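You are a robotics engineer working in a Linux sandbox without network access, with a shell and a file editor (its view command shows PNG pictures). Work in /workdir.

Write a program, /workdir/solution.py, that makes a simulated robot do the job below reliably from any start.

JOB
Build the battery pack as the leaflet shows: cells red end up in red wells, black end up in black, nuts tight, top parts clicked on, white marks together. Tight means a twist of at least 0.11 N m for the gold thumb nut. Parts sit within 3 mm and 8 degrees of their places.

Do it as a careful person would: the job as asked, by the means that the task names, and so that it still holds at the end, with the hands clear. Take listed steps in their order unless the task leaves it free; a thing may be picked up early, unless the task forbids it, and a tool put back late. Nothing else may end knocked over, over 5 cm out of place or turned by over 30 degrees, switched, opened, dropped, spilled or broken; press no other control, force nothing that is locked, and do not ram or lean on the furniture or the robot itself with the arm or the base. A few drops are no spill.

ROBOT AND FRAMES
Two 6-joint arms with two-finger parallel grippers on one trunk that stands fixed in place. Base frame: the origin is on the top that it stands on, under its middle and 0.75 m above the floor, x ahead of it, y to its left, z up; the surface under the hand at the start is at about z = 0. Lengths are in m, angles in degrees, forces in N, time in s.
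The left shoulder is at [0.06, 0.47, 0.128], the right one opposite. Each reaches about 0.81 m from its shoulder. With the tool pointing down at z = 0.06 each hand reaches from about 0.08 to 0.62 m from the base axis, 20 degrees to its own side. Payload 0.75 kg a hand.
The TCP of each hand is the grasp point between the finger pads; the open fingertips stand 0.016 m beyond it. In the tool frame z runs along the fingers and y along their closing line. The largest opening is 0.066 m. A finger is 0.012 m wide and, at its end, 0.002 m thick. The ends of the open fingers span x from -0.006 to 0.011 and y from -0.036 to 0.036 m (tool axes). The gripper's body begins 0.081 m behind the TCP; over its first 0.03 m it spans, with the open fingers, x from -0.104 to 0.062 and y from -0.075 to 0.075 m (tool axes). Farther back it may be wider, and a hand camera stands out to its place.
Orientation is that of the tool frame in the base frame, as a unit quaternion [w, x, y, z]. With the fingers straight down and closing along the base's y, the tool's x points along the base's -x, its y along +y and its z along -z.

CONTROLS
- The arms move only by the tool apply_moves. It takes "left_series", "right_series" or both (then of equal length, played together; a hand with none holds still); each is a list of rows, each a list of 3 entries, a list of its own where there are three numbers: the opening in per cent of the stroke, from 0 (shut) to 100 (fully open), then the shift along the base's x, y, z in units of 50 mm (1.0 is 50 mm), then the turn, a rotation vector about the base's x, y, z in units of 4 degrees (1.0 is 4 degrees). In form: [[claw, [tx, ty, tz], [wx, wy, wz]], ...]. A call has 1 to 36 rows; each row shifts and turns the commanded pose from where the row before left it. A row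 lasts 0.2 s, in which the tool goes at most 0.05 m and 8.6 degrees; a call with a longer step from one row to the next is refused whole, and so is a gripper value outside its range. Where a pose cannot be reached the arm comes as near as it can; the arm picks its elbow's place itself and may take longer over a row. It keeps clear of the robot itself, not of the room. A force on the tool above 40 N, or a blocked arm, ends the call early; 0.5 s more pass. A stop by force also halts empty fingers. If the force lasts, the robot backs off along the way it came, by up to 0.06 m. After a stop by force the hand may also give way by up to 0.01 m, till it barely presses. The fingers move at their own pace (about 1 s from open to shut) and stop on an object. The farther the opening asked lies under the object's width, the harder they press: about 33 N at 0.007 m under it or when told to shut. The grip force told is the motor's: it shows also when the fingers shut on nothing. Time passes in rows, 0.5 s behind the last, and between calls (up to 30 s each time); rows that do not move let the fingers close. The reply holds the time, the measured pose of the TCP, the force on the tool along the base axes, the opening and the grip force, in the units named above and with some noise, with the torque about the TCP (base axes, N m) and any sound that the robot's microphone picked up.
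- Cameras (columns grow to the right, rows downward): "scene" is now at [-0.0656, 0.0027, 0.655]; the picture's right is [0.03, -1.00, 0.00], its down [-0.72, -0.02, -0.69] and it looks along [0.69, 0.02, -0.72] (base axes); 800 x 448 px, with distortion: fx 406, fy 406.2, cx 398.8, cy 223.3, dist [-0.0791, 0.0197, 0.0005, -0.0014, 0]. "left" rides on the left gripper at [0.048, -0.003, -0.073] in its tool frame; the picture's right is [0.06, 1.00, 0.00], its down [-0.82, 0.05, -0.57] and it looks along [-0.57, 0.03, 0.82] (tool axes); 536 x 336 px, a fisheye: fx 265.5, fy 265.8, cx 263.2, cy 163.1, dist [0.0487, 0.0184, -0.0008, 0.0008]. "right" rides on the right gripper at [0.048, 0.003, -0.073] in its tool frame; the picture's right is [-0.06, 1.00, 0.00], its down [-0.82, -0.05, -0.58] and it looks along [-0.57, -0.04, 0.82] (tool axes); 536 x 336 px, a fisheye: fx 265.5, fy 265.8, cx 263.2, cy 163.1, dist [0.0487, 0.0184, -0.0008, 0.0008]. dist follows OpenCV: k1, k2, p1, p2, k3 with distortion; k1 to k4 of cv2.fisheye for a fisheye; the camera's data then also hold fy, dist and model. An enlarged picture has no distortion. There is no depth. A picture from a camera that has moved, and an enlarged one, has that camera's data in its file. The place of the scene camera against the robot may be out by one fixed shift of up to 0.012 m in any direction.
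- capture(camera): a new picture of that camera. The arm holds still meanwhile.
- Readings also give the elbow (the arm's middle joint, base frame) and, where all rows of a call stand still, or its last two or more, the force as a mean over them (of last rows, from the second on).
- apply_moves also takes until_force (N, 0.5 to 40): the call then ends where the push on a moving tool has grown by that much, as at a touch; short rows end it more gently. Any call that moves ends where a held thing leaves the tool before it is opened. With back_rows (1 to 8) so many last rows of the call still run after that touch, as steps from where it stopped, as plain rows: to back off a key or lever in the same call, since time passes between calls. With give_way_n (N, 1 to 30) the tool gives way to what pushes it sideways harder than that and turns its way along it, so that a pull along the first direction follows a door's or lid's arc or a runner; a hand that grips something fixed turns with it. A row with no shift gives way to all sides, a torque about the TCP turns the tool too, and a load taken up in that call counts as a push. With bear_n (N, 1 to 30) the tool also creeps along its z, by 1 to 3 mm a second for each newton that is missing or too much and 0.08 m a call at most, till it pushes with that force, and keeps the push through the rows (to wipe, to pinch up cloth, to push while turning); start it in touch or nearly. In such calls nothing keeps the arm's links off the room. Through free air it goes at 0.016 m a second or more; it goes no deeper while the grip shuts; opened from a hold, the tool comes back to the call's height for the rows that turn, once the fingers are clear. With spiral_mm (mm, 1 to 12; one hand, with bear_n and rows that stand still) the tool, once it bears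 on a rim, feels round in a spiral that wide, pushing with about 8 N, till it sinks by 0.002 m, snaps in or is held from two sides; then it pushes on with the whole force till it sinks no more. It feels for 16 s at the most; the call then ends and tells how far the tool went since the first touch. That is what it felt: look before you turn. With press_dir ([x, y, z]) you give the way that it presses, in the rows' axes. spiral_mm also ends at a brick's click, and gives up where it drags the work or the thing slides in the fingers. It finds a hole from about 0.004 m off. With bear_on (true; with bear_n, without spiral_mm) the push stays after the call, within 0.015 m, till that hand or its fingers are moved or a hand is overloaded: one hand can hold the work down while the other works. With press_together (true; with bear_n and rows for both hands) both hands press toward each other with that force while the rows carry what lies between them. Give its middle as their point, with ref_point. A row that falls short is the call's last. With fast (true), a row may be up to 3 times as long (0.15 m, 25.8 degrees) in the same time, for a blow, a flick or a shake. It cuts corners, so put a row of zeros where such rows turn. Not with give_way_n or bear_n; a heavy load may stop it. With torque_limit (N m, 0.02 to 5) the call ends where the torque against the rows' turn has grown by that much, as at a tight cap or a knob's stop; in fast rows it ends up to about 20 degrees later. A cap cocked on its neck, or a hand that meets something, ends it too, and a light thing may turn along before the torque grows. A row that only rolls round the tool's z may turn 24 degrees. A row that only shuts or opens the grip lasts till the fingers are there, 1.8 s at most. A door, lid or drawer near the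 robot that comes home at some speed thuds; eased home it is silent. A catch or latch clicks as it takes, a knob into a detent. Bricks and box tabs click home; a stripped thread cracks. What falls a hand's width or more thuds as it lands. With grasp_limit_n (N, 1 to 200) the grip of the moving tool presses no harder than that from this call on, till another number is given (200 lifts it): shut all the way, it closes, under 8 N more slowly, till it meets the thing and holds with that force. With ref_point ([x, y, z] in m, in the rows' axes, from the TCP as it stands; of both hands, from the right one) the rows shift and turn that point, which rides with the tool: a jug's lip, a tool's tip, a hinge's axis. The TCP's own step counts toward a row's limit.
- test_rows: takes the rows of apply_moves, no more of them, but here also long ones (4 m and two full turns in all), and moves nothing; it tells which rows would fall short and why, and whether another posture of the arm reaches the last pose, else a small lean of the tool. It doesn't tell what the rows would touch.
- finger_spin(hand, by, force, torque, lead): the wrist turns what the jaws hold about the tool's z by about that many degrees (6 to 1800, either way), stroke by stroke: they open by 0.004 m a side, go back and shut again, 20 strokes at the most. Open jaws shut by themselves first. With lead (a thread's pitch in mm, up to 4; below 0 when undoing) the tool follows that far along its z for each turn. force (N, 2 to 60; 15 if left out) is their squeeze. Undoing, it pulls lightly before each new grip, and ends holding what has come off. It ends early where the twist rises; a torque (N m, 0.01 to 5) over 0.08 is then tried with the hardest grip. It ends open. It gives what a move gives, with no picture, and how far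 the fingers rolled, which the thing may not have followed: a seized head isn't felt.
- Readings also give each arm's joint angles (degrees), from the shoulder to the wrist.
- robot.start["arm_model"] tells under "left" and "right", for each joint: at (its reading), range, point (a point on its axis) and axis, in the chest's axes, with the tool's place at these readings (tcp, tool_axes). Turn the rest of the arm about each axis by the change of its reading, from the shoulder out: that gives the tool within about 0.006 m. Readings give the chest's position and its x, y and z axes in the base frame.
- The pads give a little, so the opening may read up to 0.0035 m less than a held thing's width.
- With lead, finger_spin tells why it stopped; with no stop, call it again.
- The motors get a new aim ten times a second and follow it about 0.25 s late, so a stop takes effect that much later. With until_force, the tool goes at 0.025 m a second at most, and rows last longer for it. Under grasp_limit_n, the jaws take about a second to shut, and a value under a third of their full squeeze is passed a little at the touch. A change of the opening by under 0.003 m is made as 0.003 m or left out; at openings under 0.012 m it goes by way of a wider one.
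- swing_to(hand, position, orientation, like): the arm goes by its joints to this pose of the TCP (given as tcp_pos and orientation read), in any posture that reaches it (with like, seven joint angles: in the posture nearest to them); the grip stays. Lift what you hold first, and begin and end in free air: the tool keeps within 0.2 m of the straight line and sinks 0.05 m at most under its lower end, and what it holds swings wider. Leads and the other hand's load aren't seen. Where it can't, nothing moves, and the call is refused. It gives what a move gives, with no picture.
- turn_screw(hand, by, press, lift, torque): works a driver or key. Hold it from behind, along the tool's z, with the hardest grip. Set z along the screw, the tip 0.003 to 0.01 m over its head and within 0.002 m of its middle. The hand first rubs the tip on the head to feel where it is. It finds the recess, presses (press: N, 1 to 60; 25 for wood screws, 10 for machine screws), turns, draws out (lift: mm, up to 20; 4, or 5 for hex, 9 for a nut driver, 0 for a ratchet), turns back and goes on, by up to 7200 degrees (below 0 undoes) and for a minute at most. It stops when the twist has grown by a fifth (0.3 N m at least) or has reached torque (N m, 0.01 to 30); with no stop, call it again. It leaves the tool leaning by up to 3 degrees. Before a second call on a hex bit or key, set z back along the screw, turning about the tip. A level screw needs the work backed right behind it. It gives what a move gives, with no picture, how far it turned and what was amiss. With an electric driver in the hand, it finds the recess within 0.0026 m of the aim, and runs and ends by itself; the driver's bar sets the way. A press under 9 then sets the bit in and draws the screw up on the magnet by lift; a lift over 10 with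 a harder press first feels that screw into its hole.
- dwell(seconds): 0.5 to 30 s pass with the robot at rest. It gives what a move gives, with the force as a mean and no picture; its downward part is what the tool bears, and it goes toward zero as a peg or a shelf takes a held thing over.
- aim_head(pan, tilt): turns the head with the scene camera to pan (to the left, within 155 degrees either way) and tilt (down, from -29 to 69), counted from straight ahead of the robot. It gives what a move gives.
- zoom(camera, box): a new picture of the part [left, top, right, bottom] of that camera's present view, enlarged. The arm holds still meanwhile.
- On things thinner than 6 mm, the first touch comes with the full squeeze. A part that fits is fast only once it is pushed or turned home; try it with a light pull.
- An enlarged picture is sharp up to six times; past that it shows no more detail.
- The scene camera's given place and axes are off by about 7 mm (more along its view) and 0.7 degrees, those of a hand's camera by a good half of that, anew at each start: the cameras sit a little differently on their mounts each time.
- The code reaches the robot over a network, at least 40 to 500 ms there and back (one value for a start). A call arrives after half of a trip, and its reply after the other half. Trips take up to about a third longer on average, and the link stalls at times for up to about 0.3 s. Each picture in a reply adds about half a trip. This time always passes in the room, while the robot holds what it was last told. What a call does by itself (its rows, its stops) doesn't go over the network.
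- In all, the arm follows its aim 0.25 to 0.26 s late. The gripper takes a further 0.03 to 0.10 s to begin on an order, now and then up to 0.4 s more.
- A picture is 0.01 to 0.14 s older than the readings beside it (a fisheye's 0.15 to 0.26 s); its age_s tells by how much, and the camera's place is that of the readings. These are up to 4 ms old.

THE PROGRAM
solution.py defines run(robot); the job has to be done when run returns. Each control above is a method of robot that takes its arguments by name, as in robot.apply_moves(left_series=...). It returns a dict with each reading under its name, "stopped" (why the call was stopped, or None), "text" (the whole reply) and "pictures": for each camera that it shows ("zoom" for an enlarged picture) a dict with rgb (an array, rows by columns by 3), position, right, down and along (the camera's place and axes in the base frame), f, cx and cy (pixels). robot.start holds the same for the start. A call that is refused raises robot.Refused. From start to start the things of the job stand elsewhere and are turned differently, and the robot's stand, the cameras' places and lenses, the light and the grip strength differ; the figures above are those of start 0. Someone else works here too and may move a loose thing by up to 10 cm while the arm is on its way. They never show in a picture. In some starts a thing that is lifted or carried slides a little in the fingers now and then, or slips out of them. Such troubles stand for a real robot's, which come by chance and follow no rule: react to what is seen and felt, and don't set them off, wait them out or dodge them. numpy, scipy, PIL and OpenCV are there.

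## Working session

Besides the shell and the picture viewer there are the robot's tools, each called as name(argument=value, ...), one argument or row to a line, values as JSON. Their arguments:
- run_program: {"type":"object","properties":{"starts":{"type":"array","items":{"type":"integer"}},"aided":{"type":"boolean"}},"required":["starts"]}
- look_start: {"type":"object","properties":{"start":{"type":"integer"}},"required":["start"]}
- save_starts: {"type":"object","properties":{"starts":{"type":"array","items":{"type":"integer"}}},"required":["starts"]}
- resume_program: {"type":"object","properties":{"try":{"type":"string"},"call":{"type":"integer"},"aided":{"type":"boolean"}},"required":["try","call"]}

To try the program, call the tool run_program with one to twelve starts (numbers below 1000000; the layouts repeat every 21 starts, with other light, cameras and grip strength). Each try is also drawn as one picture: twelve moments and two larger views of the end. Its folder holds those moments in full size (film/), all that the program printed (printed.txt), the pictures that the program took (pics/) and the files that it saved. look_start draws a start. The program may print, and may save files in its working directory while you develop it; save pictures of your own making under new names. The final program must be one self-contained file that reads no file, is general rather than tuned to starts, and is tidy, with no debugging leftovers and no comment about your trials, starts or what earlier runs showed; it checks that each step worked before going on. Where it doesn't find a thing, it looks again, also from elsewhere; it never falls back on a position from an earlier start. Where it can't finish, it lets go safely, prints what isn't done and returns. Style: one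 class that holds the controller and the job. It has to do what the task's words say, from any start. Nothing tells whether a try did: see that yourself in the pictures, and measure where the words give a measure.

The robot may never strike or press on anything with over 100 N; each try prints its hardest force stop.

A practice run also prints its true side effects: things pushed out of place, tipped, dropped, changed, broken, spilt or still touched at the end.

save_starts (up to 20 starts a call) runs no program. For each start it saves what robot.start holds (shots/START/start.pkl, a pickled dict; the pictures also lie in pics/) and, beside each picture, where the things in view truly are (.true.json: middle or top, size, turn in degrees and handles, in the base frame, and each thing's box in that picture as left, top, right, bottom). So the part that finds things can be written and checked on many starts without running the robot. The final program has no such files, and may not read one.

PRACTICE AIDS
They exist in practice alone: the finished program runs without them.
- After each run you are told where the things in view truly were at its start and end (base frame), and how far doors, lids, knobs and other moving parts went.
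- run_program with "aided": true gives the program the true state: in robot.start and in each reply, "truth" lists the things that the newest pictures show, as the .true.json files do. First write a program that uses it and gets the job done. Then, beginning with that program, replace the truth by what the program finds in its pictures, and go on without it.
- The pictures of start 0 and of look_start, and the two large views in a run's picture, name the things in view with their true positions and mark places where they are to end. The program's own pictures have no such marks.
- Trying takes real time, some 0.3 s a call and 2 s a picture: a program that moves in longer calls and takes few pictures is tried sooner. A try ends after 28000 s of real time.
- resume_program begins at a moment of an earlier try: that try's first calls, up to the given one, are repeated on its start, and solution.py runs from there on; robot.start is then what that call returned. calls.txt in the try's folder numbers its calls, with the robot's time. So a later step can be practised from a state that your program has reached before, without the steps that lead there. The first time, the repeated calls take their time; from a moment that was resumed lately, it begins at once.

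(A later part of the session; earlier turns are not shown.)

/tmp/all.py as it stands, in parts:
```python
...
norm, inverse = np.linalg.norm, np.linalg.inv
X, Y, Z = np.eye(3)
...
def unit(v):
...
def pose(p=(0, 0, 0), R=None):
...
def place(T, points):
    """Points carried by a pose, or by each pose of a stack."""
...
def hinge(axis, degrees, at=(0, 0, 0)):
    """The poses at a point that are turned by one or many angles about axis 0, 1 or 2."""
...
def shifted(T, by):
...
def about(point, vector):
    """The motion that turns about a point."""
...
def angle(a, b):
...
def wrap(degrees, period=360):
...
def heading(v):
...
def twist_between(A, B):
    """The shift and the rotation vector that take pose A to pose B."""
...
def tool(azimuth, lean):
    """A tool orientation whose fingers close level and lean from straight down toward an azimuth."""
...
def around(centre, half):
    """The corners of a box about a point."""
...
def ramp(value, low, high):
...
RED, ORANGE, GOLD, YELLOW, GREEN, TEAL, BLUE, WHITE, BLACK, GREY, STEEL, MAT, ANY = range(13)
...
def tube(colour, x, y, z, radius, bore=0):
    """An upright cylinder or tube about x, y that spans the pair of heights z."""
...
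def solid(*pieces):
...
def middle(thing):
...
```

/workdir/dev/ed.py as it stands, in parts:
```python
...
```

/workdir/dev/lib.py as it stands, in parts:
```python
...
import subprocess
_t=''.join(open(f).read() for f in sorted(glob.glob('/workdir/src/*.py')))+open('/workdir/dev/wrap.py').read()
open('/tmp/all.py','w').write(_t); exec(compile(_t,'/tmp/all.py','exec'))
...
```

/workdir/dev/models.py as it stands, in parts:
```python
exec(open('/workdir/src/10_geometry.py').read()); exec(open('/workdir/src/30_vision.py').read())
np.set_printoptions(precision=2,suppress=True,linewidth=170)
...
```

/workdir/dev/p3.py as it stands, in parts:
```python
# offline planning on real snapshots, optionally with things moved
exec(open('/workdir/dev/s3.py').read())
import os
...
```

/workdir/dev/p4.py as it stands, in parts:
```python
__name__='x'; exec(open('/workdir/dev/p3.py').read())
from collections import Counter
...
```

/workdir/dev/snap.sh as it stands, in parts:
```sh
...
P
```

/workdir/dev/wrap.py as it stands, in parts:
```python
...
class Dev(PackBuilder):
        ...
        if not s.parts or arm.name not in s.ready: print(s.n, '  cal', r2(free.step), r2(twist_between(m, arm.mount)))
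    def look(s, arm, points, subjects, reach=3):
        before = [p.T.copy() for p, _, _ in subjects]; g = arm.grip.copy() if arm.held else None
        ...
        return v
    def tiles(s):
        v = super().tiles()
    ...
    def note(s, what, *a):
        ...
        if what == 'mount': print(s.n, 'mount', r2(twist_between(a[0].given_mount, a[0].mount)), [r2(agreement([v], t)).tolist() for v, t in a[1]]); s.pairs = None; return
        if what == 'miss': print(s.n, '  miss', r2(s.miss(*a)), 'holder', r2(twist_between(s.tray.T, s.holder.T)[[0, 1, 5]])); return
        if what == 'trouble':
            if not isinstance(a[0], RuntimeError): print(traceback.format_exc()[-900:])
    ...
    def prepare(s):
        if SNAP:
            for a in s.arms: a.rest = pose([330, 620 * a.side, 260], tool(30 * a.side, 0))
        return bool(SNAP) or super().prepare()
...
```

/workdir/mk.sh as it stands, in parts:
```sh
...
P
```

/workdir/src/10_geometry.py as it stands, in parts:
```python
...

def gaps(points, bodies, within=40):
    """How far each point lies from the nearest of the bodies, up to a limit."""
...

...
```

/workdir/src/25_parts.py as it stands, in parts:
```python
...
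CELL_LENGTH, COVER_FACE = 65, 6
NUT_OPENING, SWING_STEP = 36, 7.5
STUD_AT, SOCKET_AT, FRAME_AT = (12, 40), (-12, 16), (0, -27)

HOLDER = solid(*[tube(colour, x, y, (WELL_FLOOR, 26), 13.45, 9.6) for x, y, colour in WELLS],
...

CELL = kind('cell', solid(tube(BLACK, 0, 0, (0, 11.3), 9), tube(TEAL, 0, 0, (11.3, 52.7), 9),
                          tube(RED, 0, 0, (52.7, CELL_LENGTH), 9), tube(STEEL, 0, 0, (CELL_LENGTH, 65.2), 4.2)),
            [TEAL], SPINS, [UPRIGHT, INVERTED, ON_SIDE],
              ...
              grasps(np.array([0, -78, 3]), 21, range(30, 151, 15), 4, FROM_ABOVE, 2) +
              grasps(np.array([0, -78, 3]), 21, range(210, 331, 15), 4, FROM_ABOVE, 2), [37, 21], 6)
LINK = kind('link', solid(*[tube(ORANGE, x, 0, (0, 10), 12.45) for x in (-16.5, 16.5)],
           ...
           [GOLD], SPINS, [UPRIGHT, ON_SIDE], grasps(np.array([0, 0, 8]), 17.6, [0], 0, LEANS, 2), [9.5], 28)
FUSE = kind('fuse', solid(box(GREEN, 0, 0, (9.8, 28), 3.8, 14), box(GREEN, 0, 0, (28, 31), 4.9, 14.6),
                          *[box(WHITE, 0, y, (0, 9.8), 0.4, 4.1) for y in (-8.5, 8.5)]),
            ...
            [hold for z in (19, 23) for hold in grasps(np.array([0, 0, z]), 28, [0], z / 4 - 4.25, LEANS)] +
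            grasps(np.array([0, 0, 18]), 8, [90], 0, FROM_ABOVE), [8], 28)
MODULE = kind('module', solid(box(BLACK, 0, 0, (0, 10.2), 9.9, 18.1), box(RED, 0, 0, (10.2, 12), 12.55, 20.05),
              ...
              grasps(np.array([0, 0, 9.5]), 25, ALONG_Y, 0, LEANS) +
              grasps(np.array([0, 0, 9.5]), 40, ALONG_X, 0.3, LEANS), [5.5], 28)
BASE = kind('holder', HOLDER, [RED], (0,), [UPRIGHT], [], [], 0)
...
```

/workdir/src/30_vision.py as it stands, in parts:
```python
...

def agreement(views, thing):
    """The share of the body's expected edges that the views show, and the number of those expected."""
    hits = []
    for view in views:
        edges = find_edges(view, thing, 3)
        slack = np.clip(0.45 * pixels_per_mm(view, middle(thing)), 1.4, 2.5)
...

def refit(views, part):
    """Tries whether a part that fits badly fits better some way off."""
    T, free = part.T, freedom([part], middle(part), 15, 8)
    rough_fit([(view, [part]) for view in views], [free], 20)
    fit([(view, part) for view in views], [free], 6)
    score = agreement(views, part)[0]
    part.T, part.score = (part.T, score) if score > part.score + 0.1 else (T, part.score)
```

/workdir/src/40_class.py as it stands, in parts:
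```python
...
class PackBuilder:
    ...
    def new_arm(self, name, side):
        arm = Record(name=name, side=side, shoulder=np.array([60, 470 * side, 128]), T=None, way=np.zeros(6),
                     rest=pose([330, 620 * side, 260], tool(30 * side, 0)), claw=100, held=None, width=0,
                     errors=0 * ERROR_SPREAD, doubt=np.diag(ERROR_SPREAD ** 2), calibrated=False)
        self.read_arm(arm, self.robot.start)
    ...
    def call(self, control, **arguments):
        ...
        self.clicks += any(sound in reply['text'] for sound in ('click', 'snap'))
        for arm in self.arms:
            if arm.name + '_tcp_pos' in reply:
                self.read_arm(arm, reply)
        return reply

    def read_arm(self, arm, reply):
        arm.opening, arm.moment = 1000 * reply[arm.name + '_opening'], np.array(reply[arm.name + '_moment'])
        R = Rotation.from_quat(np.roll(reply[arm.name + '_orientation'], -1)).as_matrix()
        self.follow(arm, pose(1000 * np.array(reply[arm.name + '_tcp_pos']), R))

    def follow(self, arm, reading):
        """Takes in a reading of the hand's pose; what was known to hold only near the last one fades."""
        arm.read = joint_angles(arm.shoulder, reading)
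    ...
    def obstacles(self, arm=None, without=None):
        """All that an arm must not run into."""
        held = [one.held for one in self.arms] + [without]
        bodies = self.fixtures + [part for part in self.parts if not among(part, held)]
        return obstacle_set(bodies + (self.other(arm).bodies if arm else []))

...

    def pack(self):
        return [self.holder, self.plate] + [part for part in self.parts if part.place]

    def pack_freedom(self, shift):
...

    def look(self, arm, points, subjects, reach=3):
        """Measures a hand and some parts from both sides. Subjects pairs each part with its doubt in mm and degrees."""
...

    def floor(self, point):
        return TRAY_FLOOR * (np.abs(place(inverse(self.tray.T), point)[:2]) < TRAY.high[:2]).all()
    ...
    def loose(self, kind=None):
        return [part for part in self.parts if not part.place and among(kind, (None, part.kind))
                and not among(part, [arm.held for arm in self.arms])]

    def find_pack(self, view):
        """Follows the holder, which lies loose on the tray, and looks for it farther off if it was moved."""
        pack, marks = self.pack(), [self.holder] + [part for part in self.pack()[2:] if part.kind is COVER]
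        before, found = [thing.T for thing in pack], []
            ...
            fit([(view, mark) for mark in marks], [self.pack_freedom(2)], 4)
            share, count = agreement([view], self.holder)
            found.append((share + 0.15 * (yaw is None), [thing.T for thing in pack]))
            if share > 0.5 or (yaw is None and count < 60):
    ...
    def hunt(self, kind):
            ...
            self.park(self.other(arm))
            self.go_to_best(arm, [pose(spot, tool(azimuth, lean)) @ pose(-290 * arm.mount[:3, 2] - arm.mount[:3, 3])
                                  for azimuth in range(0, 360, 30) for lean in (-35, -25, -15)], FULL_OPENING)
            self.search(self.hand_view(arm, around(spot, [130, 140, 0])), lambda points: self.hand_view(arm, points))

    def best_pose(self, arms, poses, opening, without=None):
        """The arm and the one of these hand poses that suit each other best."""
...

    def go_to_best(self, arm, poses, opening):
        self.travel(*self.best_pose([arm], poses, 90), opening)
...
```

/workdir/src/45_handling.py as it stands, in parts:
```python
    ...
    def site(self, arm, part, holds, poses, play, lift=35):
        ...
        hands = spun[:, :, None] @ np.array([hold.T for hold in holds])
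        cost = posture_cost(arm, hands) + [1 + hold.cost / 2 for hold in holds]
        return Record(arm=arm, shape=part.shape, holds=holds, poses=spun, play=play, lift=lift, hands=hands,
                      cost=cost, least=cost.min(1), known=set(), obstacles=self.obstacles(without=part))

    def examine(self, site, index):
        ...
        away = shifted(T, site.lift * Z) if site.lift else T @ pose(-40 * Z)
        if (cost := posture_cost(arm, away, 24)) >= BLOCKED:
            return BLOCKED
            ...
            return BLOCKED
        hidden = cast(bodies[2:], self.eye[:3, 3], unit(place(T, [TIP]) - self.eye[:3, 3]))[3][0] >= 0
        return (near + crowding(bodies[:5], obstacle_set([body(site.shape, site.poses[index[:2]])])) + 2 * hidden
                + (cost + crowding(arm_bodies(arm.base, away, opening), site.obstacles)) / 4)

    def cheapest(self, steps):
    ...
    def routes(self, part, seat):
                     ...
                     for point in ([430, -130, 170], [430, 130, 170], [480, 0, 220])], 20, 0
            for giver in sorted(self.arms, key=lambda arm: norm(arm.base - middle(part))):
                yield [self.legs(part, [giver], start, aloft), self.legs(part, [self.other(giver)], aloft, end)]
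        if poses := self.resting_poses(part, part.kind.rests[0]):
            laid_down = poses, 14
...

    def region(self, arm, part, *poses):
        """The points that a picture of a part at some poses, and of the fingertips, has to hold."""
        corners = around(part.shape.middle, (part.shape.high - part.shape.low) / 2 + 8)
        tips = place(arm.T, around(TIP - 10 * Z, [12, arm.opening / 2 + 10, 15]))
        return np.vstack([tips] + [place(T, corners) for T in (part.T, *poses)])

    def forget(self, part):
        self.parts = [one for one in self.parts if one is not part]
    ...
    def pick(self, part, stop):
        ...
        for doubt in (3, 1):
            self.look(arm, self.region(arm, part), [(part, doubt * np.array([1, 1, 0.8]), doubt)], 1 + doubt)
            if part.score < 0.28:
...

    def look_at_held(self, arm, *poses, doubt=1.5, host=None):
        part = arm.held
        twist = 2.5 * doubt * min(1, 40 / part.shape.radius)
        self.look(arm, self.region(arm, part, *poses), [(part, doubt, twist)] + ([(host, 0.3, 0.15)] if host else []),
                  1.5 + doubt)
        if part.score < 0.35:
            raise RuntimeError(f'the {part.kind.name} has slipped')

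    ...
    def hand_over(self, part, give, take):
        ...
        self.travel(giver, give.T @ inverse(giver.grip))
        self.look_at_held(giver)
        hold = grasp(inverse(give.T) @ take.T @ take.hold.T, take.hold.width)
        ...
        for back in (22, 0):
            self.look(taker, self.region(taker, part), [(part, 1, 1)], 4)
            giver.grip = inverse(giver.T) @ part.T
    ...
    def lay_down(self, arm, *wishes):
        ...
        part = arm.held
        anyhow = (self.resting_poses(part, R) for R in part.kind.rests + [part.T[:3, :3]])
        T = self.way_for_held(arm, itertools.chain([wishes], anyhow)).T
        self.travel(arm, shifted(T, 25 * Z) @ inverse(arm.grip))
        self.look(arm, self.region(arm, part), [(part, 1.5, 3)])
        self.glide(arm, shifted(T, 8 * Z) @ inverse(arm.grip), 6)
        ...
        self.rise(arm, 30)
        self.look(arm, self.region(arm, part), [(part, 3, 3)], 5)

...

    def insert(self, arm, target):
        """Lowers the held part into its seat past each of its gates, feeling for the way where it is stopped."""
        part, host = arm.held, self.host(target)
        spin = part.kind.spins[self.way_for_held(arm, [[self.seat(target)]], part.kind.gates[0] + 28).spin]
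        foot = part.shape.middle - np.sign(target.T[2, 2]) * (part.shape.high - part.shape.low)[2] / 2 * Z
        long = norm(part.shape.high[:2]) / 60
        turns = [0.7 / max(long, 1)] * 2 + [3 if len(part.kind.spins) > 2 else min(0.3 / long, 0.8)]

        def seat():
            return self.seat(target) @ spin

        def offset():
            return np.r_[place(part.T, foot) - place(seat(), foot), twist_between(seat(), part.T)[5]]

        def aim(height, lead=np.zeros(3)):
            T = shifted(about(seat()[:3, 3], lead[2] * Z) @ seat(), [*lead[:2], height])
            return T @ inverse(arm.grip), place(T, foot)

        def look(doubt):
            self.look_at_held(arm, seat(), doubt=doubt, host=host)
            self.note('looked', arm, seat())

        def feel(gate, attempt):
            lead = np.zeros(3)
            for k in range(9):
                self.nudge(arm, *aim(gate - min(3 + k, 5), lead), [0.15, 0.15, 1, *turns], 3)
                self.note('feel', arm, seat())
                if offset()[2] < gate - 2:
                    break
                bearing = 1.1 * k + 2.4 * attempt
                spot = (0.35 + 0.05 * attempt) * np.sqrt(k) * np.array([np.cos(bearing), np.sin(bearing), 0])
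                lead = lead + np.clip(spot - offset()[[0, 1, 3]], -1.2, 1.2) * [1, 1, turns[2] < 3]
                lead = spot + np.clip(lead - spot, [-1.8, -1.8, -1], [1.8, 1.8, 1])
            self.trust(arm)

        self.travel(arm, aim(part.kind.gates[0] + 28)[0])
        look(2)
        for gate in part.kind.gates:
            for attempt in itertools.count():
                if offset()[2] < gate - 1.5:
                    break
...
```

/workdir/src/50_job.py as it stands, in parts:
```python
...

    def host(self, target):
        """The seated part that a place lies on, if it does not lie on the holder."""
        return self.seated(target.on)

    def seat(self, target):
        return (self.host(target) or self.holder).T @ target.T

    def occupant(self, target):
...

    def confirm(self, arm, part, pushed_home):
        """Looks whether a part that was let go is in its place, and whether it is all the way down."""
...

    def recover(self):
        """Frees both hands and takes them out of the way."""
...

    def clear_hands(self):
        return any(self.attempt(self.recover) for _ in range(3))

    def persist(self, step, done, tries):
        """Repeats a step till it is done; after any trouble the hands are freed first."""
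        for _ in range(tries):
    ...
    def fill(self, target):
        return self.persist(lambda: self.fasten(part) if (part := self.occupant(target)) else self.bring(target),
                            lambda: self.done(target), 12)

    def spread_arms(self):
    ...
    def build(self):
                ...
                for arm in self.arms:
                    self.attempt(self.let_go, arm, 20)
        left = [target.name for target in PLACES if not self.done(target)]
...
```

```bash
cd /workdir && ls runs/025_start23 runs/025_start23/film | head -40; cat runs/025_start23/printed.txt | head -20; tail -5 runs/025_start23/calls.txt | cut -c1-300; ls dev
```

```text
runs/025_start23:
calls.txt
dev.txt
film
film.png
log.pkl
pics
printed.txt
snap_0.txt
snap_1.txt
snap_10.txt
snap_11.txt
snap_12.txt
snap_13.txt
snap_14.txt
snap_15.txt
snap_2.txt
snap_3.txt
snap_4.txt
snap_5.txt
snap_6.txt
snap_7.txt
snap_8.txt
snap_9.txt
solution.py
start.pkl

runs/025_start23/film:
00_0s.png
01_48s.png
02_103s.png
03_170s.png
04_292s.png
05_460s.png
06_633s.png
07_829s.png
08_1036s.png
09_1283s.png
10_1578s.png
11_1885s.png
Trouble: the cell has slipped.
The pack is built.
1132 1876.5 s apply_moves
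1133 1876.7 s zoom
1134 1877.0 s zoom
1135 1879.8 s apply_moves
1136 1885.0 s apply_moves
P.json
P_new.json
a1.py
a2.py
a3.py
a4.py
a5.py
a6.py
ae.py
ba0.py
ba1.py
ba2.py
base0.py
c1.py
col.py
e1.py
e10.py
e11.py
e12.py
e13.py
e14.py
e2.py
e3.py
e4.py
e5.py
e6.py
e7.py
e8.py
e9.py
ed.py
f1.py
fg.py
fg2.py
fx.py
fy.py
fz.py
kin0.py
l1.py
lib.py
m1.py
m2.py
m3.py
m4.py
models.py
n1.py
ov.py
p1.py
p2.py
p3.py
p4.py
pic.py
q1.py
r1.py
r2.py
r3.py
r4.py
r5.py
s1.py
s2.py
s3.py
snap.py
snap.sh
st.py
t1.py
t2.py
t3.py
t4.py
t5.py
v.sh
w1.py
w2.py
wrap.py
x1.py
```

```bash
cd /workdir && cp -r src /tmp/src_bak5 && python3 - <<'P'
import sys; sys.path.append('dev')
from ed import sub
# parts
sub('25_parts',"""CELL = kind('cell', solid(tube(BLACK, 0, 0, (0, 11.3), 9), tube(TEAL, 0, 0, (11.3, 52.7), 9),
                          tube(RED, 0, 0, (52.7, CELL_LENGTH), 9), tube(STEEL, 0, 0, (CELL_LENGTH, 65.2), 4.2)),""",
"""CELL = kind('cell', solid(tube(STEEL, 0, 0, (-0.1, 0), 7.6), tube(BLACK, 0, 0, (0, 11.3), 9), tube(TEAL, 0, 0, (11.3, 52.7), 9),
                          tube(RED, 0, 0, (52.7, CELL_LENGTH), 9), tube(STEEL, 0, 0, (CELL_LENGTH, 65.2), 4.2)),""")
sub('25_parts',"[37, 21], 6)","[36, 21], 6)")
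sub('25_parts',"4.9, 14.6)","4.9, 14.8)")
sub('25_parts',"0, FROM_ABOVE), [8], 28)","0, FROM_ABOVE), [10], 28)")
sub('25_parts',"[5.5], 28)","[5.3], 28)")
sub('25_parts',"NUT_OPENING, SWING_STEP = 36, 7.5\n","NUT_OPENING, SWING_STEP = 36, 7.5\nFIRM_FEEL, LIGHT_FEEL = (3, 4, 5, 5, 5, 5, 5, 5, 5), (3, 2.5, 2.5, 2.5, 2.5, 2.5, 2.5, 4, 5)\n")
# vision
sub('30_vision','''def agreement(views, thing):
    """The share of the body's expected edges that the views show, and the number of those expected."""
    hits = []
    for view in views:
''','''def agreement(views, *things):
    """The share of the bodies' expected edges that the views show, and the number of those expected."""
    hits = []
    for view, thing in itertools.product(views, things):
''')
# class
sub('40_class',"claw=100, held=None, width=0,\n","claw=100, held=None, width=0, shunned=[],\n")
sub('40_class','''        held = [one.held for one in self.arms] + [without]
        bodies = self.fixtures + [part for part in self.parts if not among(part, held)]
''','''        bodies = self.fixtures + [part for part in self.lying() if part is not without]
''')
sub('40_class','''    def pack(self):
        return [self.holder, self.plate] + [part for part in self.parts if part.place]
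''','''    def lying(self):
        return [part for part in self.parts if not among(part, [arm.held for arm in self.arms])]

    def pack(self):
        return [self.holder, self.plate] + [part for part in self.lying() if part.place]

    def landmarks(self):
        """What shows best where the pack stands: the holder, and the cover once it is on."""
        return [self.holder] + [part for part in self.pack()[2:] if part.kind is COVER]
''')
s=open('src/40_class.py').read()
a=s.index('    def look(self, arm, points'); b=s.index('    def floor(self')
s=s[:a]+'''    def look(self, arm, part, shift, twist, reach=3, slide=0.7, also=()):
        """Measures a hand, a part and the pack from both sides, in pictures that also hold other poses of the part.

        shift and twist tell how far the part may be from where it is thought to be, and slide how far the pack.
        """
        tips = place(arm.T, around(TIP - 10 * Z, [12, arm.opening / 2 + 10, 15]))
        head, hand = views = self.both_views(arm, np.vstack([tips, *[surround(part, T) for T in (part.T, *also)]]))
        free, marks = self.hand_freedom(arm, hand), [mark for mark in self.landmarks() if mark is not part]
        fit([*itertools.product(views, [part] + marks + arm.bodies[:2]), (hand, self.tray)],
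            [free, freedom([hand], hand.T[:3, 3], 0.15, 0.05), freedom([part], middle(part), shift, twist),
             self.pack_freedom(slide), *[freedom([cover], middle(cover), 0.3, 0.15) for cover in marks[1:]]], reach)
        share, count = agreement(views, *marks)
        if count > 120 and share < 0.25:
            raise RuntimeError('the holder has moved')
        rate(views, part)
        self.learn(arm, free, hand)
        return views

'''+s[b:]
a=s.index('    def best_pose('); b=s.index('    def go_to_best')
s=s[:a]+'''    def best_pose(self, arms, poses, opening):
        """The arm and the one of these hand poses that suit each other best."""
        obstacles, least, best = self.obstacles(), BLOCKED, None
        for arm in arms:
            for cost, T in zip(posture_cost(arm, np.array(poses)), poses):
                if cost < least and (cost := cost + crowding(arm_bodies(arm.base, T, opening), obstacles)) < least:
                    least, best = cost, (arm, T)
        if not best:
            raise RuntimeError('no hand can get there')
        return best

'''+s[b:]
open('src/40_class.py','w').write(s)
sub('40_class','''        return [part for part in self.parts if not part.place and among(kind, (None, part.kind))
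                and not among(part, [arm.held for arm in self.arms])]
''','''        return [part for part in self.lying() if not part.place and among(kind, (None, part.kind))]
''')
sub('40_class',"pack, marks = self.pack(), [self.holder] + [part for part in self.pack()[2:] if part.kind is COVER]","pack, marks = self.pack(), self.landmarks()")
sub('40_class',"            share, count = agreement([view], self.holder)\n            found","            share, count = agreement([view], *marks)\n            found")
sub('40_class','''            self.go_to_best(arm, [pose(spot, tool(azimuth, lean)) @ pose(-290 * arm.mount[:3, 2] - arm.mount[:3, 3])
                                  for azimuth in range(0, 360, 30) for lean in (-35, -25, -15)], FULL_OPENING)
            self.search(self.hand_view(arm, around(spot, [130, 140, 0])), lambda points: self.hand_view(arm, points))
''','''            poses = [pose(spot, tool(azimuth, lean)) @ pose(-290 * arm.mount[:3, 2] - arm.mount[:3, 3])
                     for azimuth in range(0, 360, 30) for lean in (-35, -25, -15, 0, 15)]
            if self.attempt(self.go_to_best, arm, poses, FULL_OPENING):
                self.search(self.hand_view(arm, around(spot, [130, 140, 0])), lambda points: self.hand_view(arm, points))
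''')
sub('30_vision','''def refit(views, part):
    """Tries whether a part that fits badly fits better some way off."""
    T, free = part.T, freedom([part], middle(part), 15, 8)
    rough_fit([(view, [part]) for view in views], [free], 20)
    fit([(view, part) for view in views], [free], 6)
    score = agreement(views, part)[0]
    part.T, part.score = (part.T, score) if score > part.score + 0.1 else (T, part.score)
''','''def rate(views, part):
    """Scores how well a part fits the views; if it fits badly and is free to move, it may fit better some way off."""
    part.score = agreement(views, part)[0]
    if part.score < 0.5 and not part.fast:
        T, free = part.T, freedom([part], middle(part), 15, 8)
        rough_fit([(view, [part]) for view in views], [free], 20)
        fit([(view, part) for view in views], [free], 6)
        score = agreement(views, part)[0]
        part.T, part.score = (part.T, score) if score > part.score + 0.1 else (T, part.score)
''')
sub('10_geometry','''def gaps(points''','''def surround(thing, T):
    """The corners of a box that holds a body at a pose, with a margin."""
    return place(T, around(thing.shape.middle, (thing.shape.high - thing.shape.low) / 2 + 8))


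def gaps(points''')
P
python3 - <<'P'
import sys; sys.path.append('/workdir/dev')
from ed import sub
H='45_handling'
sub(H,'''        cost = posture_cost(arm, hands) + [1 + hold.cost / 2 for hold in holds]
        return Record(arm=arm, shape=part.shape, holds=holds, poses=spun, play=play, lift=lift, hands=hands,
                      cost=cost, least=cost.min(1), known=set(), obstacles=self.obstacles(without=part))
''','''        cost = posture_cost(arm, hands, 27 if arm.held else 34) + [1 + hold.cost / 2 for hold in holds]
        for T in arm.shunned:
            alike = ramp((hands[..., :3, :3] * T[:3, :3]).sum((-1, -2)), 2.5, 3)
            cost += 3 * alike * (norm(hands[..., :3, 3] - T[:3, 3], axis=-1) < 90)
        return Record(arm=arm, shape=part.shape, holds=holds, poses=spun, play=play, lift=lift, hands=hands,
                      cost=cost, least=cost.min(1), known=set(), obstacles=self.obstacles(without=part))
''')
sub(H,"posture_cost(arm, away, 24))","posture_cost(arm, away, 18 if arm.held else 24))")
sub(H,'''        hidden = cast(bodies[2:], self.eye[:3, 3], unit(place(T, [TIP]) - self.eye[:3, 3]))[3][0] >= 0
        return (near + crowding(bodies[:5], obstacle_set([body(site.shape, site.poses[index[:2]])])) + 2 * hidden
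                + (cost + crowding(arm_bodies(arm.base, away, opening), site.obstacles)) / 4)
''','''        if not arm.held:
            near += crowding(bodies[:5], obstacle_set([body(site.shape, site.poses[index[:2]])]))
        hidden = cast(bodies[2:], self.eye[:3, 3], unit(place(T, [TIP]) - self.eye[:3, 3]))[3][0] >= 0
        return near + 2 * hidden + (cost + crowding(arm_bodies(arm.base, away, opening), site.obstacles)) / 4
''')
sub(H,'''            for giver in sorted(self.arms, key=lambda arm: norm(arm.base - middle(part))):
                yield [self.legs(part, [giver], start, aloft), self.legs(part, [self.other(giver)], aloft, end)]
''','''            by_the_foot = [hold for hold in CELL.grasps if place(seat @ hold.T, TIP)[2] < WELL_FLOOR + CELL_LENGTH / 2]
            for giver in sorted(self.arms, key=lambda arm: norm(arm.base - middle(part))):
                yield [self.legs(part, [giver], start, aloft, lambda *_: by_the_foot),
                       self.legs(part, [self.other(giver)], aloft, end)]
''')
sub(H,'''    def region(self, arm, part, *poses):
        """The points that a picture of a part at some poses, and of the fingertips, has to hold."""
        corners = around(part.shape.middle, (part.shape.high - part.shape.low) / 2 + 8)
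        tips = place(arm.T, around(TIP - 10 * Z, [12, arm.opening / 2 + 10, 15]))
        return np.vstack([tips] + [place(T, corners) for T in (part.T, *poses)])

''','')
sub(H,"self.look(arm, self.region(arm, part), [(part, doubt * np.array([1, 1, 0.8]), doubt)], 1 + doubt)","self.look(arm, part, doubt * np.array([1, 1, 0.8]), doubt, 1 + doubt)")
sub(H,'''    def look_at_held(self, arm, *poses, doubt=1.5, host=None):
        part = arm.held
        twist = 2.5 * doubt * min(1, 40 / part.shape.radius)
        self.look(arm, self.region(arm, part, *poses), [(part, doubt, twist)] + ([(host, 0.3, 0.15)] if host else []),
                  1.5 + doubt)
        if part.score < 0.35:
''','''    def look_at_held(self, arm, doubt, *also):
        part = arm.held
        self.look(arm, part, doubt, 2.5 * doubt * min(1, 40 / part.shape.radius), 1.5 + doubt, also=also)
        if part.score < 0.15:
''')
sub(H,"self.look_at_held(giver)","self.look_at_held(giver, 1.5)")
sub(H,"self.look(taker, self.region(taker, part), [(part, 1, 1)], 4)","self.look(taker, part, 1, 1, 4)")
sub(H,"anyhow = (self.resting_poses(part, R) for R in part.kind.rests + [part.T[:3, :3]])","""anyhow = ([shifted(T, short * Z) for T in self.resting_poses(part, R)]
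                  for short in (0, 4, 10) for R in part.kind.rests + [part.T[:3, :3]])""")
sub(H,"self.look(arm, self.region(arm, part), [(part, 1.5, 3)])","self.look(arm, part, 1.5, 3)")
sub(H,"self.look(arm, self.region(arm, part), [(part, 3, 3)], 5)","self.look(arm, part, 3, 3, 5)")
s=open('/workdir/src/45_handling.py').read()
a=s.index('    def insert('); 
s=s[:a]+'''    def insert(self, arm, target):
        """Lowers the held part into its seat past each of its gates, feeling for the way where it is stopped."""
        part, gates, clicks = arm.held, arm.held.kind.gates, self.clicks
        spin = part.kind.spins[self.way_for_held(arm, [[self.seat(target)]], gates[0] + 28).spin]
        foot = part.shape.middle - np.sign(target.T[2, 2]) * (part.shape.high - part.shape.low)[2] / 2 * Z
        long = norm(part.shape.high[:2]) / 60
        turns = [0.7 / max(long, 1)] * 2 + [3 if len(part.kind.spins) > 2 else min(0.3 / long, 0.8)]

        def seat():
            return self.seat(target) @ spin

        def offset():
            return np.r_[place(part.T, foot) - place(seat(), foot), twist_between(seat(), part.T)[5]]

        def aim(height, lead=np.zeros(3)):
            T = shifted(about(seat()[:3, 3], lead[2] * Z) @ seat(), [*lead[:2], height])
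            return T @ inverse(arm.grip), place(T, foot)

        def next_gate(margin):
            """Looks for the first gate that the part, with its higher end, has not passed by a margin."""
            self.look_at_held(arm, 0.6, seat())
            self.note('looked', arm, seat())
            heights = place(part.T, part.shape.points)[:, 2] - place(seat(), part.shape.points)[:, 2]
            ahead = [gate for gate in gates if max(heights.mean(), heights.max() - 1) > gate - margin]
            part.place = None if ahead == gates else target
            return max(ahead, default=0)

        def feel(gate, attempt):
            lead = np.zeros(3)
            for k, depth in enumerate(LIGHT_FEEL if attempt % 2 else FIRM_FEEL):
                self.nudge(arm, *aim(gate - depth, lead), [0.15, 0.15, 1, *turns], 3)
                self.note('feel', arm, seat())
                if offset()[2] < gate - 2:
                    break
                bearing = 1.1 * k + 2.4 * attempt
                spot = (0.35 + 0.04 * attempt) * np.sqrt(k) * np.array([np.cos(bearing), np.sin(bearing), 0])
                lead = lead + np.clip(spot - offset()[[0, 1, 3]], -1.2, 1.2) * [1, 1, turns[2] < 3]
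                lead = spot + np.clip(lead - spot, [-1.8, -1.8, -1], [1.8, 1.8, 1])
            self.trust(arm)

        self.travel(arm, aim(gates[0] + 28)[0])
        self.look_at_held(arm, 2, seat())
        gate, tried = gates[0], []
        while gate:
            if tried.count(gate) == 8:
                raise RuntimeError(f'the {part.kind.name} does not go into its place')
            tried.append(gate)
            self.glide(arm, aim(gate + 9)[0], 6)
            self.settle(arm, *aim(gate + 7), [0.8, 0.8, 2, *turns], 3)
            if (gate := next_gate(1.5)) != tried[-1]:
                gate = gate or tried[-1]
                continue
            self.settle(arm, *aim(gate + 3.5), [0.5, 0.5, 1.5, *turns], 3)
            feel(gate, tried.count(gate) - 1)
            gate = next_gate(0.5 if target.on else 1.5)
            if not gate and part.kind is not NUT:
                self.glide(arm, aim(-1)[0], 3)
                self.note('down', arm, seat())
                self.bear(arm, aim(0)[1], part.kind.push)
                self.note('pushed', arm, seat())
                gate = next_gate(2.2) if target.on and self.clicks == clicks else 0
        if part.kind is NUT:
            self.swing(arm, arm.T, middle(part), 0, self.free_arc(arm, arm.T, part, self.obstacles()), 3)
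            self.drive(arm, [arm.aim], 0)
        clicked = bool(target.on) and self.clicks > clicks
        self.let_go(arm)
        part.T = seat() if clicked else part.T
        self.rise(arm, 35)
        self.confirm(arm, part, clicked or not (target.on or part.kind is NUT), 0.3 if clicked else 1)

    def touch(self, arms, part, point, turns):
        """Sets shut fingertips down on a point that goes with a part; returns the arm that suited best."""
        arm, T = self.best_pose(arms, [pose(point + 3 * Z, R) @ pose(-TIP + 5 * np.sign(R[2, 0].round(3)) * X)
                                       for R in turns], 0)
        hand = inverse(part.T) @ T
        self.note('touch', arm, T)
        self.park(self.other(arm))
        self.travel(arm, shifted(T, 17 * Z), 0)
        for height in (3, 0):
            self.look(arm, part, 0.4, 0.4)
            self.settle(arm, shifted(part.T @ hand, height * Z), point, [1, 1, 2, 2, 2, 2], 3)
        self.nudge(arm, shifted(part.T @ hand, -5 * Z), point, [0.4, 0.4, 1, 2, 2, 2], 3)
        return arm

    def press(self, part):
        """Presses a part home with shut fingertips."""
        above = middle(part) + 100 * Z
        top = above - cast([part], above, -Z[None])[0][0] * Z
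        turns = [tool(azimuth, lean) for azimuth in range(0, 360, 15) for lean in range(-50, 51, 10)]
        arm = self.touch(self.arms, part, top, turns)
        self.bear(arm, top, 2 * part.kind.push if part.kind.push < 15 else 30)
        self.rise(arm, 25)
        self.set_jaws(arm, 40)
        self.confirm(arm, part, True)

    # ------------------------------------------------------------ the nuts

    def free_arc(self, arm, T, nut, obstacles):
        """By how many degrees a hand is free to go clockwise round a nut from a pose, with its elbow well bent."""
        last = joint_angles(arm.base, T)
        for degrees in np.arange(0, 166, SWING_STEP):
            hand = about(middle(nut), -degrees * Z) @ T
            q = joint_angles(arm.base, hand)
            if (np.abs(q - last).max() > 20 or q[2] - arm.errors[2] < 46 or posture_cost(arm, hand) > 3.6
                    or crowding(arm_bodies(arm.base, hand, NUT_OPENING), obstacles) > 6):
                return max(degrees - SWING_STEP, 0)
            last = q
        return degrees

    def longest_stroke(self, arm, nut):
        """The first pose and the arc of the longest stroke by which an arm can turn a nut."""
        obstacles, strokes = self.obstacles(arm, nut), []
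        for hold in NUT.grasps:
            degrees = 0
            while degrees < 360 and hold.T[2, 2] < -0.55:
                T = nut.T @ hinge(2, -degrees) @ hold.T
                strokes.append((T, self.free_arc(arm, T, nut, obstacles)))
                degrees += strokes[-1][1] + SWING_STEP
        return max(strokes, key=lambda stroke: stroke[1] - 60 * stroke[0][2, 2] * (stroke[1] > 0))

    def swing(self, arm, T, axis, first, last, force=0, slide=0 * Z, **limits):
        """Takes a hand round an upright axis between two clockwise angles from a pose, bearing down with a force."""
        shares = np.linspace(0, 1, int(np.ceil(abs(last - first) / SWING_STEP)) + 1)[1:]
        path = [reading_for(arm, shifted(about(axis, -(first + share * (last - first)) * Z) @ T, share * slide))
                for share in shares]
        return self.play(arm, path, 2, Record(point=axis, forces=np.full(len(path), force)), **limits)

    def pull_tight(self, arm, axis, arc):
        """Turns a held nut on in small steps till it resists firmly; returns the twist that it reached, in N m."""
        T, moments, twists = arm.T, [], []
        for degrees in np.arange(0, min(arc, 39) + 1, 3):
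            stopped = self.swing(arm, T, axis, degrees - 3, degrees, 7)
            moments.append(arm.moment @ arm.T[:3, 2] / arm.T[2, 2])
            twists.append(np.mean(moments[-2:]) - moments[0])
            self.note('twist', arm, moments)
            if stopped or twists[-1] > 0.21:
                break
        return max(twists)

    def pin_down(self, arm, nut):
        """Presses the holder onto the tray at a corner far from a nut, so that it cannot turn along with the nut."""
        corner = place(self.holder.T, [-37, -1.1 * nut.place.T[1, 3], WELL_FLOOR])
        self.touch([arm], self.seated(COVER), corner, [tool(heading(corner - arm.base) + turned, lean)
                                                       for turned in range(-45, 46, 15) for lean in (30, 38, 46)])
        self.drive(arm, [arm.aim] * 4, 1, Record(point=corner, forces=np.linspace(0, 10, 5)[1:]))

    def tighten(self, nut):
        """Runs a nut down stroke by stroke while the other hand holds the pack, and pulls it tight once it resists.

        Each stroke also draws the nut a little toward where it stood, from which the strokes would make it creep.
        """
        def tie():
            nut.T = shifted(self.seat(nut.place), np.clip(self.miss(nut, nut.place)[1], -0.5, 6) * Z)

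        def in_sight():
            tie()
            self.look(arm, nut, [0.05, 0.05, 0.6], 0.05, 4, 1.5)
            self.note('nut', nut, helper)
            return nut.score > 0.25

        tie()
        self.recover()
        arm, helper = self.arms[::int(np.sign(nut.place.T[1, 3]))]
        if self.longest_stroke(arm, nut)[1] < 45:
            arm, helper = helper, arm
        elif not self.attempt(self.pin_down, helper, nut):
            self.recover()
        tie()
        T, arc = self.longest_stroke(arm, nut)
        self.note('stroke', arm, T, arc)
        if not arc:
            raise RuntimeError('no hand can turn the nut')
        hand, home, resists, tight = shifted(T, -middle(nut)), middle(nut), False, False
        self.travel(arm, shifted(T, 22 * Z), NUT_OPENING)
        if in_sight():
            self.settle(arm, shifted(hand, middle(nut) + 12 * Z), middle(nut), [1.5, 1.5, 3, 1, 1, 2], 3)
        for _ in range(int(3600 / max(arc, 40))):
            if not in_sight():
                break
            axis, seen, low = middle(nut), nut.T, self.miss(nut, nut.place)[1] < 0.8
            self.settle(arm, shifted(hand, axis), axis, [0.7, 0.7, 1, 0.8, 0.8, 3], 4)
            if not self.close_on(arm, nut, grasp(inverse(seen) @ arm.T, NUT.grasps[0].width)):
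                raise RuntimeError('the fingers missed the nut')
            start, slide = true_pose(arm, arm.aim), np.clip(0.3 * (home - axis), -1.5, 1.5) * [1, 1, 0]
            if resists and low:
                tight, resists = self.pull_tight(arm, axis, arc) > 0.16, False
            else:
                resists = bool(self.swing(arm, start, axis, 0, arc, 3, slide, torque_limit=0.1 + 0.1 * resists))
            self.drive(arm, [arm.aim], 0)
            self.let_go(arm, NUT_OPENING - arm.width)
            self.trust(arm)
            nut.T = seen
            if tight:
                break
            self.swing(arm, shifted(hand, axis + 1.5 * Z), axis, -twist_between(start, arm.T)[5], 0)
        self.rise(arm, 30)
        self.rise(helper, 30)
        self.confirm(arm, nut, tight, 0.4 if tight else 1)
'''
open('/workdir/src/45_handling.py','w').write(s)
J='50_job'
s=open('/workdir/src/50_job.py').read()
a=s.index('    def confirm('); b=s.index('    def recover(')
s=s[:a]+'''    def in_place(self, part):
        aside, high, turned = self.miss(part, part.place)
        return part.score > 0.3 and aside < 2.6 and turned < 7 and high < part.kind.gates[0] - 1

    def confirm(self, arm, part, driven_home, doubt=1):
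        """Looks whether a part that was let go is in its place and all the way down.

        If it does not seem to be in its place, the head camera has another look with the arms out of its way.
        """
        left = part.T
        _, hand = self.look(arm, part, doubt * np.array([0.8, 0.8, 1.2]), 1.3 * doubt)
        self.note('miss', part, part.place)
        if not self.in_place(part):
            self.recover()
            part.T, views = left, [hand, self.head_view(surround(part, left))]
            fit([(view, part) for view in views], [freedom([part], middle(part), 0.8 * doubt, 1.3 * doubt)], 3)
            rate(views, part)
            self.note('miss', part, part.place)
        if part.score < 0.25:
            self.forget(part)
        elif self.in_place(part):
            part.fast = driven_home and self.miss(part, part.place)[1] < 1.6
        else:
            part.place = None

    def bring(self, target):
        """Takes a loose part to a place, or one stage nearer to it."""
        if not self.loose(target.kind):
            self.hunt(target.kind)
        route = self.plan(self.loose(target.kind), self.seat(target))
        self.note('plan', route)
        first, *stages, last = route.stops
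        self.pick(route.part, first)
        if stages and not stages[0].aloft:
            return self.lay_down(first.arm, stages[0].T)
        if stages:
            self.hand_over(route.part, *stages)
        self.insert(last.arm, target)

    def advance(self, target):
        """Brings a part to a place or makes it fast there; one that stays high is to be taken out again."""
        self.survey()
        part = self.occupant(target)
        if not part:
            return self.bring(target)
        (self.tighten if part.kind is NUT else self.press)(part)
        if part.place and self.miss(part, target)[1] > 3.5:
            part.place = None

'''+s[b:]
open('/workdir/src/50_job.py','w').write(s)
sub(J,'''    def clear_hands(self):
        return''','''    def clear_hands(self):
        """Frees the hands after trouble, and has them shun the poses at which it came."""
        for arm in self.arms:
            arm.shunned.append(arm.T)
        return''')
sub(J,'''        return self.persist(lambda: self.fasten(part) if (part := self.occupant(target)) else self.bring(target),
                            lambda: self.done(target), 12)
''','''        for arm in self.arms:
            arm.shunned = []
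        return self.persist(lambda: self.advance(target), lambda: self.done(target), 12)

    def abandon(self, arm):
        """Lowers what a hand still holds onto whatever lies under it, and lets go of it."""
        if part := arm.held:
            below = middle(part)[2] - cast(self.obstacles().bodies, middle(part), -Z[None])[0][0]
            self.attempt(self.rise, arm, max(below, 0) - place(part.T, part.shape.points)[:, 2].min())
        self.let_go(arm, 20)
        self.rise(arm, 60)
''')
sub(J,"self.attempt(self.let_go, arm, 20)","self.attempt(self.abandon, arm)")
sub(J,'''    def host(self, target):
        """The seated part that a place lies on, if it does not lie on the holder."""
        return self.seated(target.on)

    def seat(self, target):
        return (self.host(target) or self.holder).T @ target.T
''','''    def seat(self, target):
        return (self.seated(target.on) or self.holder).T @ target.T
''')
W='/workdir/dev/wrap.py'
s=open(W).read()
a=s.index('    def look(s, arm'); b=s.index('    def tiles(s)')
s=s[:a]+'''    def look(s, arm, p, *more, **kw):
        b = p.T.copy(); g = arm.grip.copy() if arm.held else None; h = s.holder.T
        v = super().look(arm, p, *more, **kw)
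        print(s.n, '  look', arm.name[0], r2(s.last.step), p.kind.name, round(p.score, 2), r2(twist_between(b if p is not arm.held else g, p.T if p is not arm.held else arm.grip)).tolist(), 'H', r2(agreement(v, *s.landmarks())), r2(twist_between(h, s.holder.T)[[0, 1, 5]]))
        return v
'''+s[b:]
open(W,'w').write(s)
sub(W,"'holder', r2(twist_between(s.tray.T, s.holder.T)[[0, 1, 5]])); return\n        if what == 'stroke'","'holder', r2(twist_between(s.tray.T, s.holder.T)[[0, 1, 5]]), 'helper', r2(twist_between(true_pose(a[1], a[1].aim), a[1].T)[:3]), [e for e in s.log if a[1].name + '_wrist_force' in e][-1][a[1].name + '_wrist_force']); return\n        if what == 'touch': print(s.n, 'touch', a[0].name, round(angle(-a[1][:3, 2], Z)), joint_angles(a[0].base, a[1]).round()); return\n        if what == 'stroke'")
sub(W,"for a in s.arms: a.rest = pose([330, 620 * a.side, 260], tool(30 * a.side, 0))","for a in s.arms: a.shunned = []")
P
cd /workdir; grep -n "region\|refit\|host\|fasten" src/*.py dev/wrap.py; cat dev/p3.py; cat dev/s3.py
```

```text
# offline planning on real snapshots, optionally with things moved
exec(open('/workdir/dev/s3.py').read())
import os
SN={0:(23,21),1:(23,22),**{k:(24,k) for k in (6,7,8,10,11,12,13,14,15,16,17,18)}}
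SN.update({int(d.split('start')[1])%21:(25,int(d.split('start')[1])) for d in glob.glob('runs/025_*')})
def world(k):
    b=snap(*SN[k],0)
    for a in b.arms: a.held=None; b.follow(a,pose([330,620*a.side,260],tool(30*a.side,0)))
    return b
def show(r): return f"{r.cost:.0f}"+''.join(f" {x.arm.name[0]}{angle(-(x.T@x.hold.T)[:3,2],Z):.0f}/{x.hold.width:.0f}" for x in r.stops)
def simulate(b,verbose=True):
    out=[]
    for tg in PLACES:
        t=time.time(); seat=b.seat(tg); parts=sorted(b.loose(tg.kind),key=lambda p:norm(middle(p)-seat[:3,3]))
        if not parts: out.append(f'none {tg.kind.name}'); continue
        try: r=b.plan(parts,seat); p=r.part
        except RuntimeError: r=Record(cost=1000,stops=[]); p=parts[0]
        if r.cost>25 or (len(r.stops)>2 and tg.kind is not CELL) or time.time()-t>10: out.append(f'{tg.kind.name[:5]} [{show(r)}] {time.time()-t:.0f}s')
        p.T=seat; p.place=tg; p.fast=True
        if tg.kind is NUT:
            arm,T,arc=b.longest_stroke(p); out.append(f'arc {arm.name[0]}{arc:.0f}')
    return out
if __name__=='__main__':
    for k in map(int,sys.argv[1:]):
        b=world(k); P(k,round(b.holder.T[0,3]),round(b.fixtures[4].T[1,3]),' | '.join(simulate(b)),flush=True)
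exec(open('/workdir/dev/lib.py').read())
import builtins; P=builtins.print
def snap(run,start,k):
    b=Dev.__new__(Dev); restore(b,open(f'runs/{run:03d}_start{start}/snap_{k}.txt').read().split()[1]); b.n=0; b.log=[]
    if len(b.fixtures)==4: b.fixtures+=[body(sh,pose([283.3,-6.6,0],turn(2.64*Z))) for sh in (LEAFLET_FOOT,LEAFLET_SHEET,LEAFLET_RIBS)]
    return b
```

```bash
cd /workdir && python3 - <<'P'
import sys; sys.path.append('/workdir/dev')
from ed import sub
sub('45_handling','''            if (gate := next_gate(1.5)) != tried[-1]:
                gate = gate or tried[-1]
                continue
''','''            if next_gate(1.5) > gate:
                gate = gates[0]
                continue
''')
sub('/workdir/dev/s3.py',"    return b","    for a in b.arms: a.shunned=[]\n    return b")
sub('/workdir/dev/p3.py',"""            arm,T,arc=b.longest_stroke(p); out.append(f'arc {arm.name[0]}{arc:.0f}')
""","""            arm,helper=b.arms[::int(np.sign(tg.T[1,3]))]; free=b.longest_stroke(arm,p)[1]; t=time.time()
            def touch(arms,part,point,turns):
                a,T=b.best_pose(arms,[pose(point+3*Z,R)@pose(-TIP+5*np.sign(R[2,0].round(3))*X) for R in turns],0); a.opening=0
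                b.follow(a,tool_pose(a.shoulder,reading_for(a,T))); out.append(f'pin {angle(-T[:3,2],Z):.0f} q3={a.read[2]:.0f} c={crowding(a.bodies,b.obstacles()):.1f}')
            b.touch=touch; b.drive=lambda *a:None
            try: b.pin_down(helper,p)
            except RuntimeError as e: out.append(str(e))
            T,arc=b.longest_stroke(arm,p); out.append(f'arc {arm.name[0]}{arc:.0f}/{free:.0f} lean {angle(-T[:3,2],Z):.0f} {time.time()-t:.0f}s')
            b.follow(helper,helper.rest)
""")
P
cat dev/lib.py | head -20; ./mk.sh dev/wrap.py; export OMP_NUM_THREADS=1 OPENBLAS_NUM_THREADS=1; (timeout 550 python3 dev/p3.py 1 7 11 2 3 > /tmp/a.txt 2>&1 &  timeout 550 python3 dev/p3.py 0 4 5 6 8 10 12 > /tmp/b.txt 2>&1; wait); cat /tmp/a.txt /tmp/b.txt
```

```text
import glob,pickle,sys,time,json
import subprocess
_t=''.join(open(f).read() for f in sorted(glob.glob('/workdir/src/*.py')))+open('/workdir/dev/wrap.py').read()
open('/tmp/all.py','w').write(_t); exec(compile(_t,'/tmp/all.py','exec'))
_logprint=print
del print
np.set_printoptions(precision=2,suppress=True,linewidth=190)
sys.path.append('/workdir'); from mont import mont
def load(run,start):
    d=f'/workdir/runs/{run:03d}_start{start}'; L=pickle.load(open(d+'/log.pkl','rb'))
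    files=sorted((f for f in glob.glob(d+'/pics/*.png') if not f.split('/')[-1].startswith('000_')),key=lambda f:int(f.split('/')[-1].split('_')[0]))
    k=len(files)-sum(len(e['pictures']) for e in L)
    for e in L:
        for c,p in e['pictures'].items():
            p['file']=files[k]; k+=1
    return L
def draw(view,bodies=None,scale=1,allpts=False):
    im=np.clip(view.rgb[...,::-1],0,255).astype(np.uint8); im=cv2.resize(im,None,fx=scale,fy=scale,interpolation=cv2.INTER_CUBIC)
    for b in (view.scene if bodies is None else bodies):
        loc=b.shape.points if allpts else visible_edges(view,b).local
2104 lines
Traceback (most recent call last):
  File "/workdir/dev/p3.py", line 33, in <module>
    b=world(k); P(k,round(b.holder.T[0,3]),round(b.fixtures[4].T[1,3]),' | '.join(simulate(b)),flush=True)
                                                                                  ~~~~~~~~^^^
  File "/workdir/dev/p3.py", line 29, in simulate
    b.follow(helper,helper.rest)
                    ^^^^^^^^^^^
AttributeError: 'types.SimpleNamespace' object has no attribute 'rest'
Traceback (most recent call last):
  File "/workdir/dev/p3.py", line 33, in <module>
    b=world(k); P(k,round(b.holder.T[0,3]),round(b.fixtures[4].T[1,3]),' | '.join(simulate(b)),flush=True)
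                                                                                  ~~~~~~~~^^^
  File "/workdir/dev/p3.py", line 29, in simulate
    b.follow(helper,helper.rest)
                    ^^^^^^^^^^^
AttributeError: 'types.SimpleNamespace' object has no attribute 'rest'
```

```bash
cd /workdir && sed -i 's/    for a in b.arms: a.shunned=\[\]/    for a in b.arms: a.shunned=[]; a.rest=pose([330,620*a.side,260],tool(30*a.side,0))/' dev/s3.py; export OMP_NUM_THREADS=1 OPENBLAS_NUM_THREADS=1; (timeout 560 python3 dev/p3.py 1 7 11 2 3 > /tmp/a.txt 2>&1 &  timeout 560 python3 dev/p3.py 0 4 5 6 8 10 12 > /tmp/b.txt 2>&1; wait); cat /tmp/a.txt /tmp/b.txt
```

```text
1 549 -7 cell [13 r27/18 r30/18 l25/18 l25/18] 16s | link [23 l37/32 l35/32 l45/32 l45/32] 2s | cover [30 l19/56 l15/56 l40/56 l40/56] 9s | pin 30 q3=75 c=0.0 | arc l120/120 lean 35 4s | pin 30 q3=87 c=0.0 | arc r98/98 lean 45 2s
7 545 -30 cell [14 r26/18 r30/18 l25/18 l25/18] 16s | pin 38 q3=82 c=0.0 | arc l120/120 lean 35 5s | pin 30 q3=87 c=0.0 | arc r98/98 lean 45 2s | modul [32 l45/25 l44/25 l45/25 l45/25] 3s
11 547 14 pin 30 q3=75 c=0.0 | arc l120/120 lean 35 4s | pin 30 q3=88 c=0.0 | arc r98/98 lean 45 2s | modul [21 l30/40 l30/40 l45/25 l45/25] 1s
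2 440 123 pin 30 q3=95 c=0.0 | arc l165/165 lean 0 10s | pin 30 q3=105 c=0.0 | arc r142/142 lean 25 5s
3 431 -47 pin 30 q3=96 c=0.0 | arc l165/165 lean 0 10s | pin 30 q3=106 c=0.0 | arc r142/142 lean 25 6s | modul [15 l5/25 l5/25 l30/25 l30/25] 1s
0 457 69 pin 30 q3=95 c=0.0 | arc l165/165 lean 0 11s | pin 30 q3=104 c=0.0 | arc r142/142 lean 25 6s
4 450 27 pin 30 q3=95 c=0.0 | arc l165/165 lean 0 11s | pin 30 q3=105 c=0.0 | arc r142/142 lean 30 6s
5 432 76 pin 30 q3=95 c=0.0 | arc l165/165 lean 0 10s | pin 30 q3=102 c=0.0 | arc r142/142 lean 30 5s | modul [20 l16/25 l15/25 l35/25 l35/25] 4s
6 499 -1 pin 30 q3=87 c=0.0 | arc l150/158 lean 30 6s | pin 30 q3=94 c=0.0 | arc r120/120 lean 35 4s
8 483 73 pin 30 q3=86 c=0.0 | arc l158/158 lean 25 7s | pin 30 q3=96 c=0.0 | arc r120/120 lean 40 4s
10 440 -22 pin 30 q3=95 c=0.0 | arc l165/165 lean 0 10s | pin 30 q3=104 c=0.0 | arc r142/142 lean 25 5s | none module
12 492 95 pin 30 q3=88 c=0.0 | arc l150/158 lean 30 7s | none nut
```

```bash
cd /workdir && dev/snap.sh 025_start33 11 && ./mk.sh dev/wrap.py dev/snap.py
```

```text
call 575
2105 lines
```

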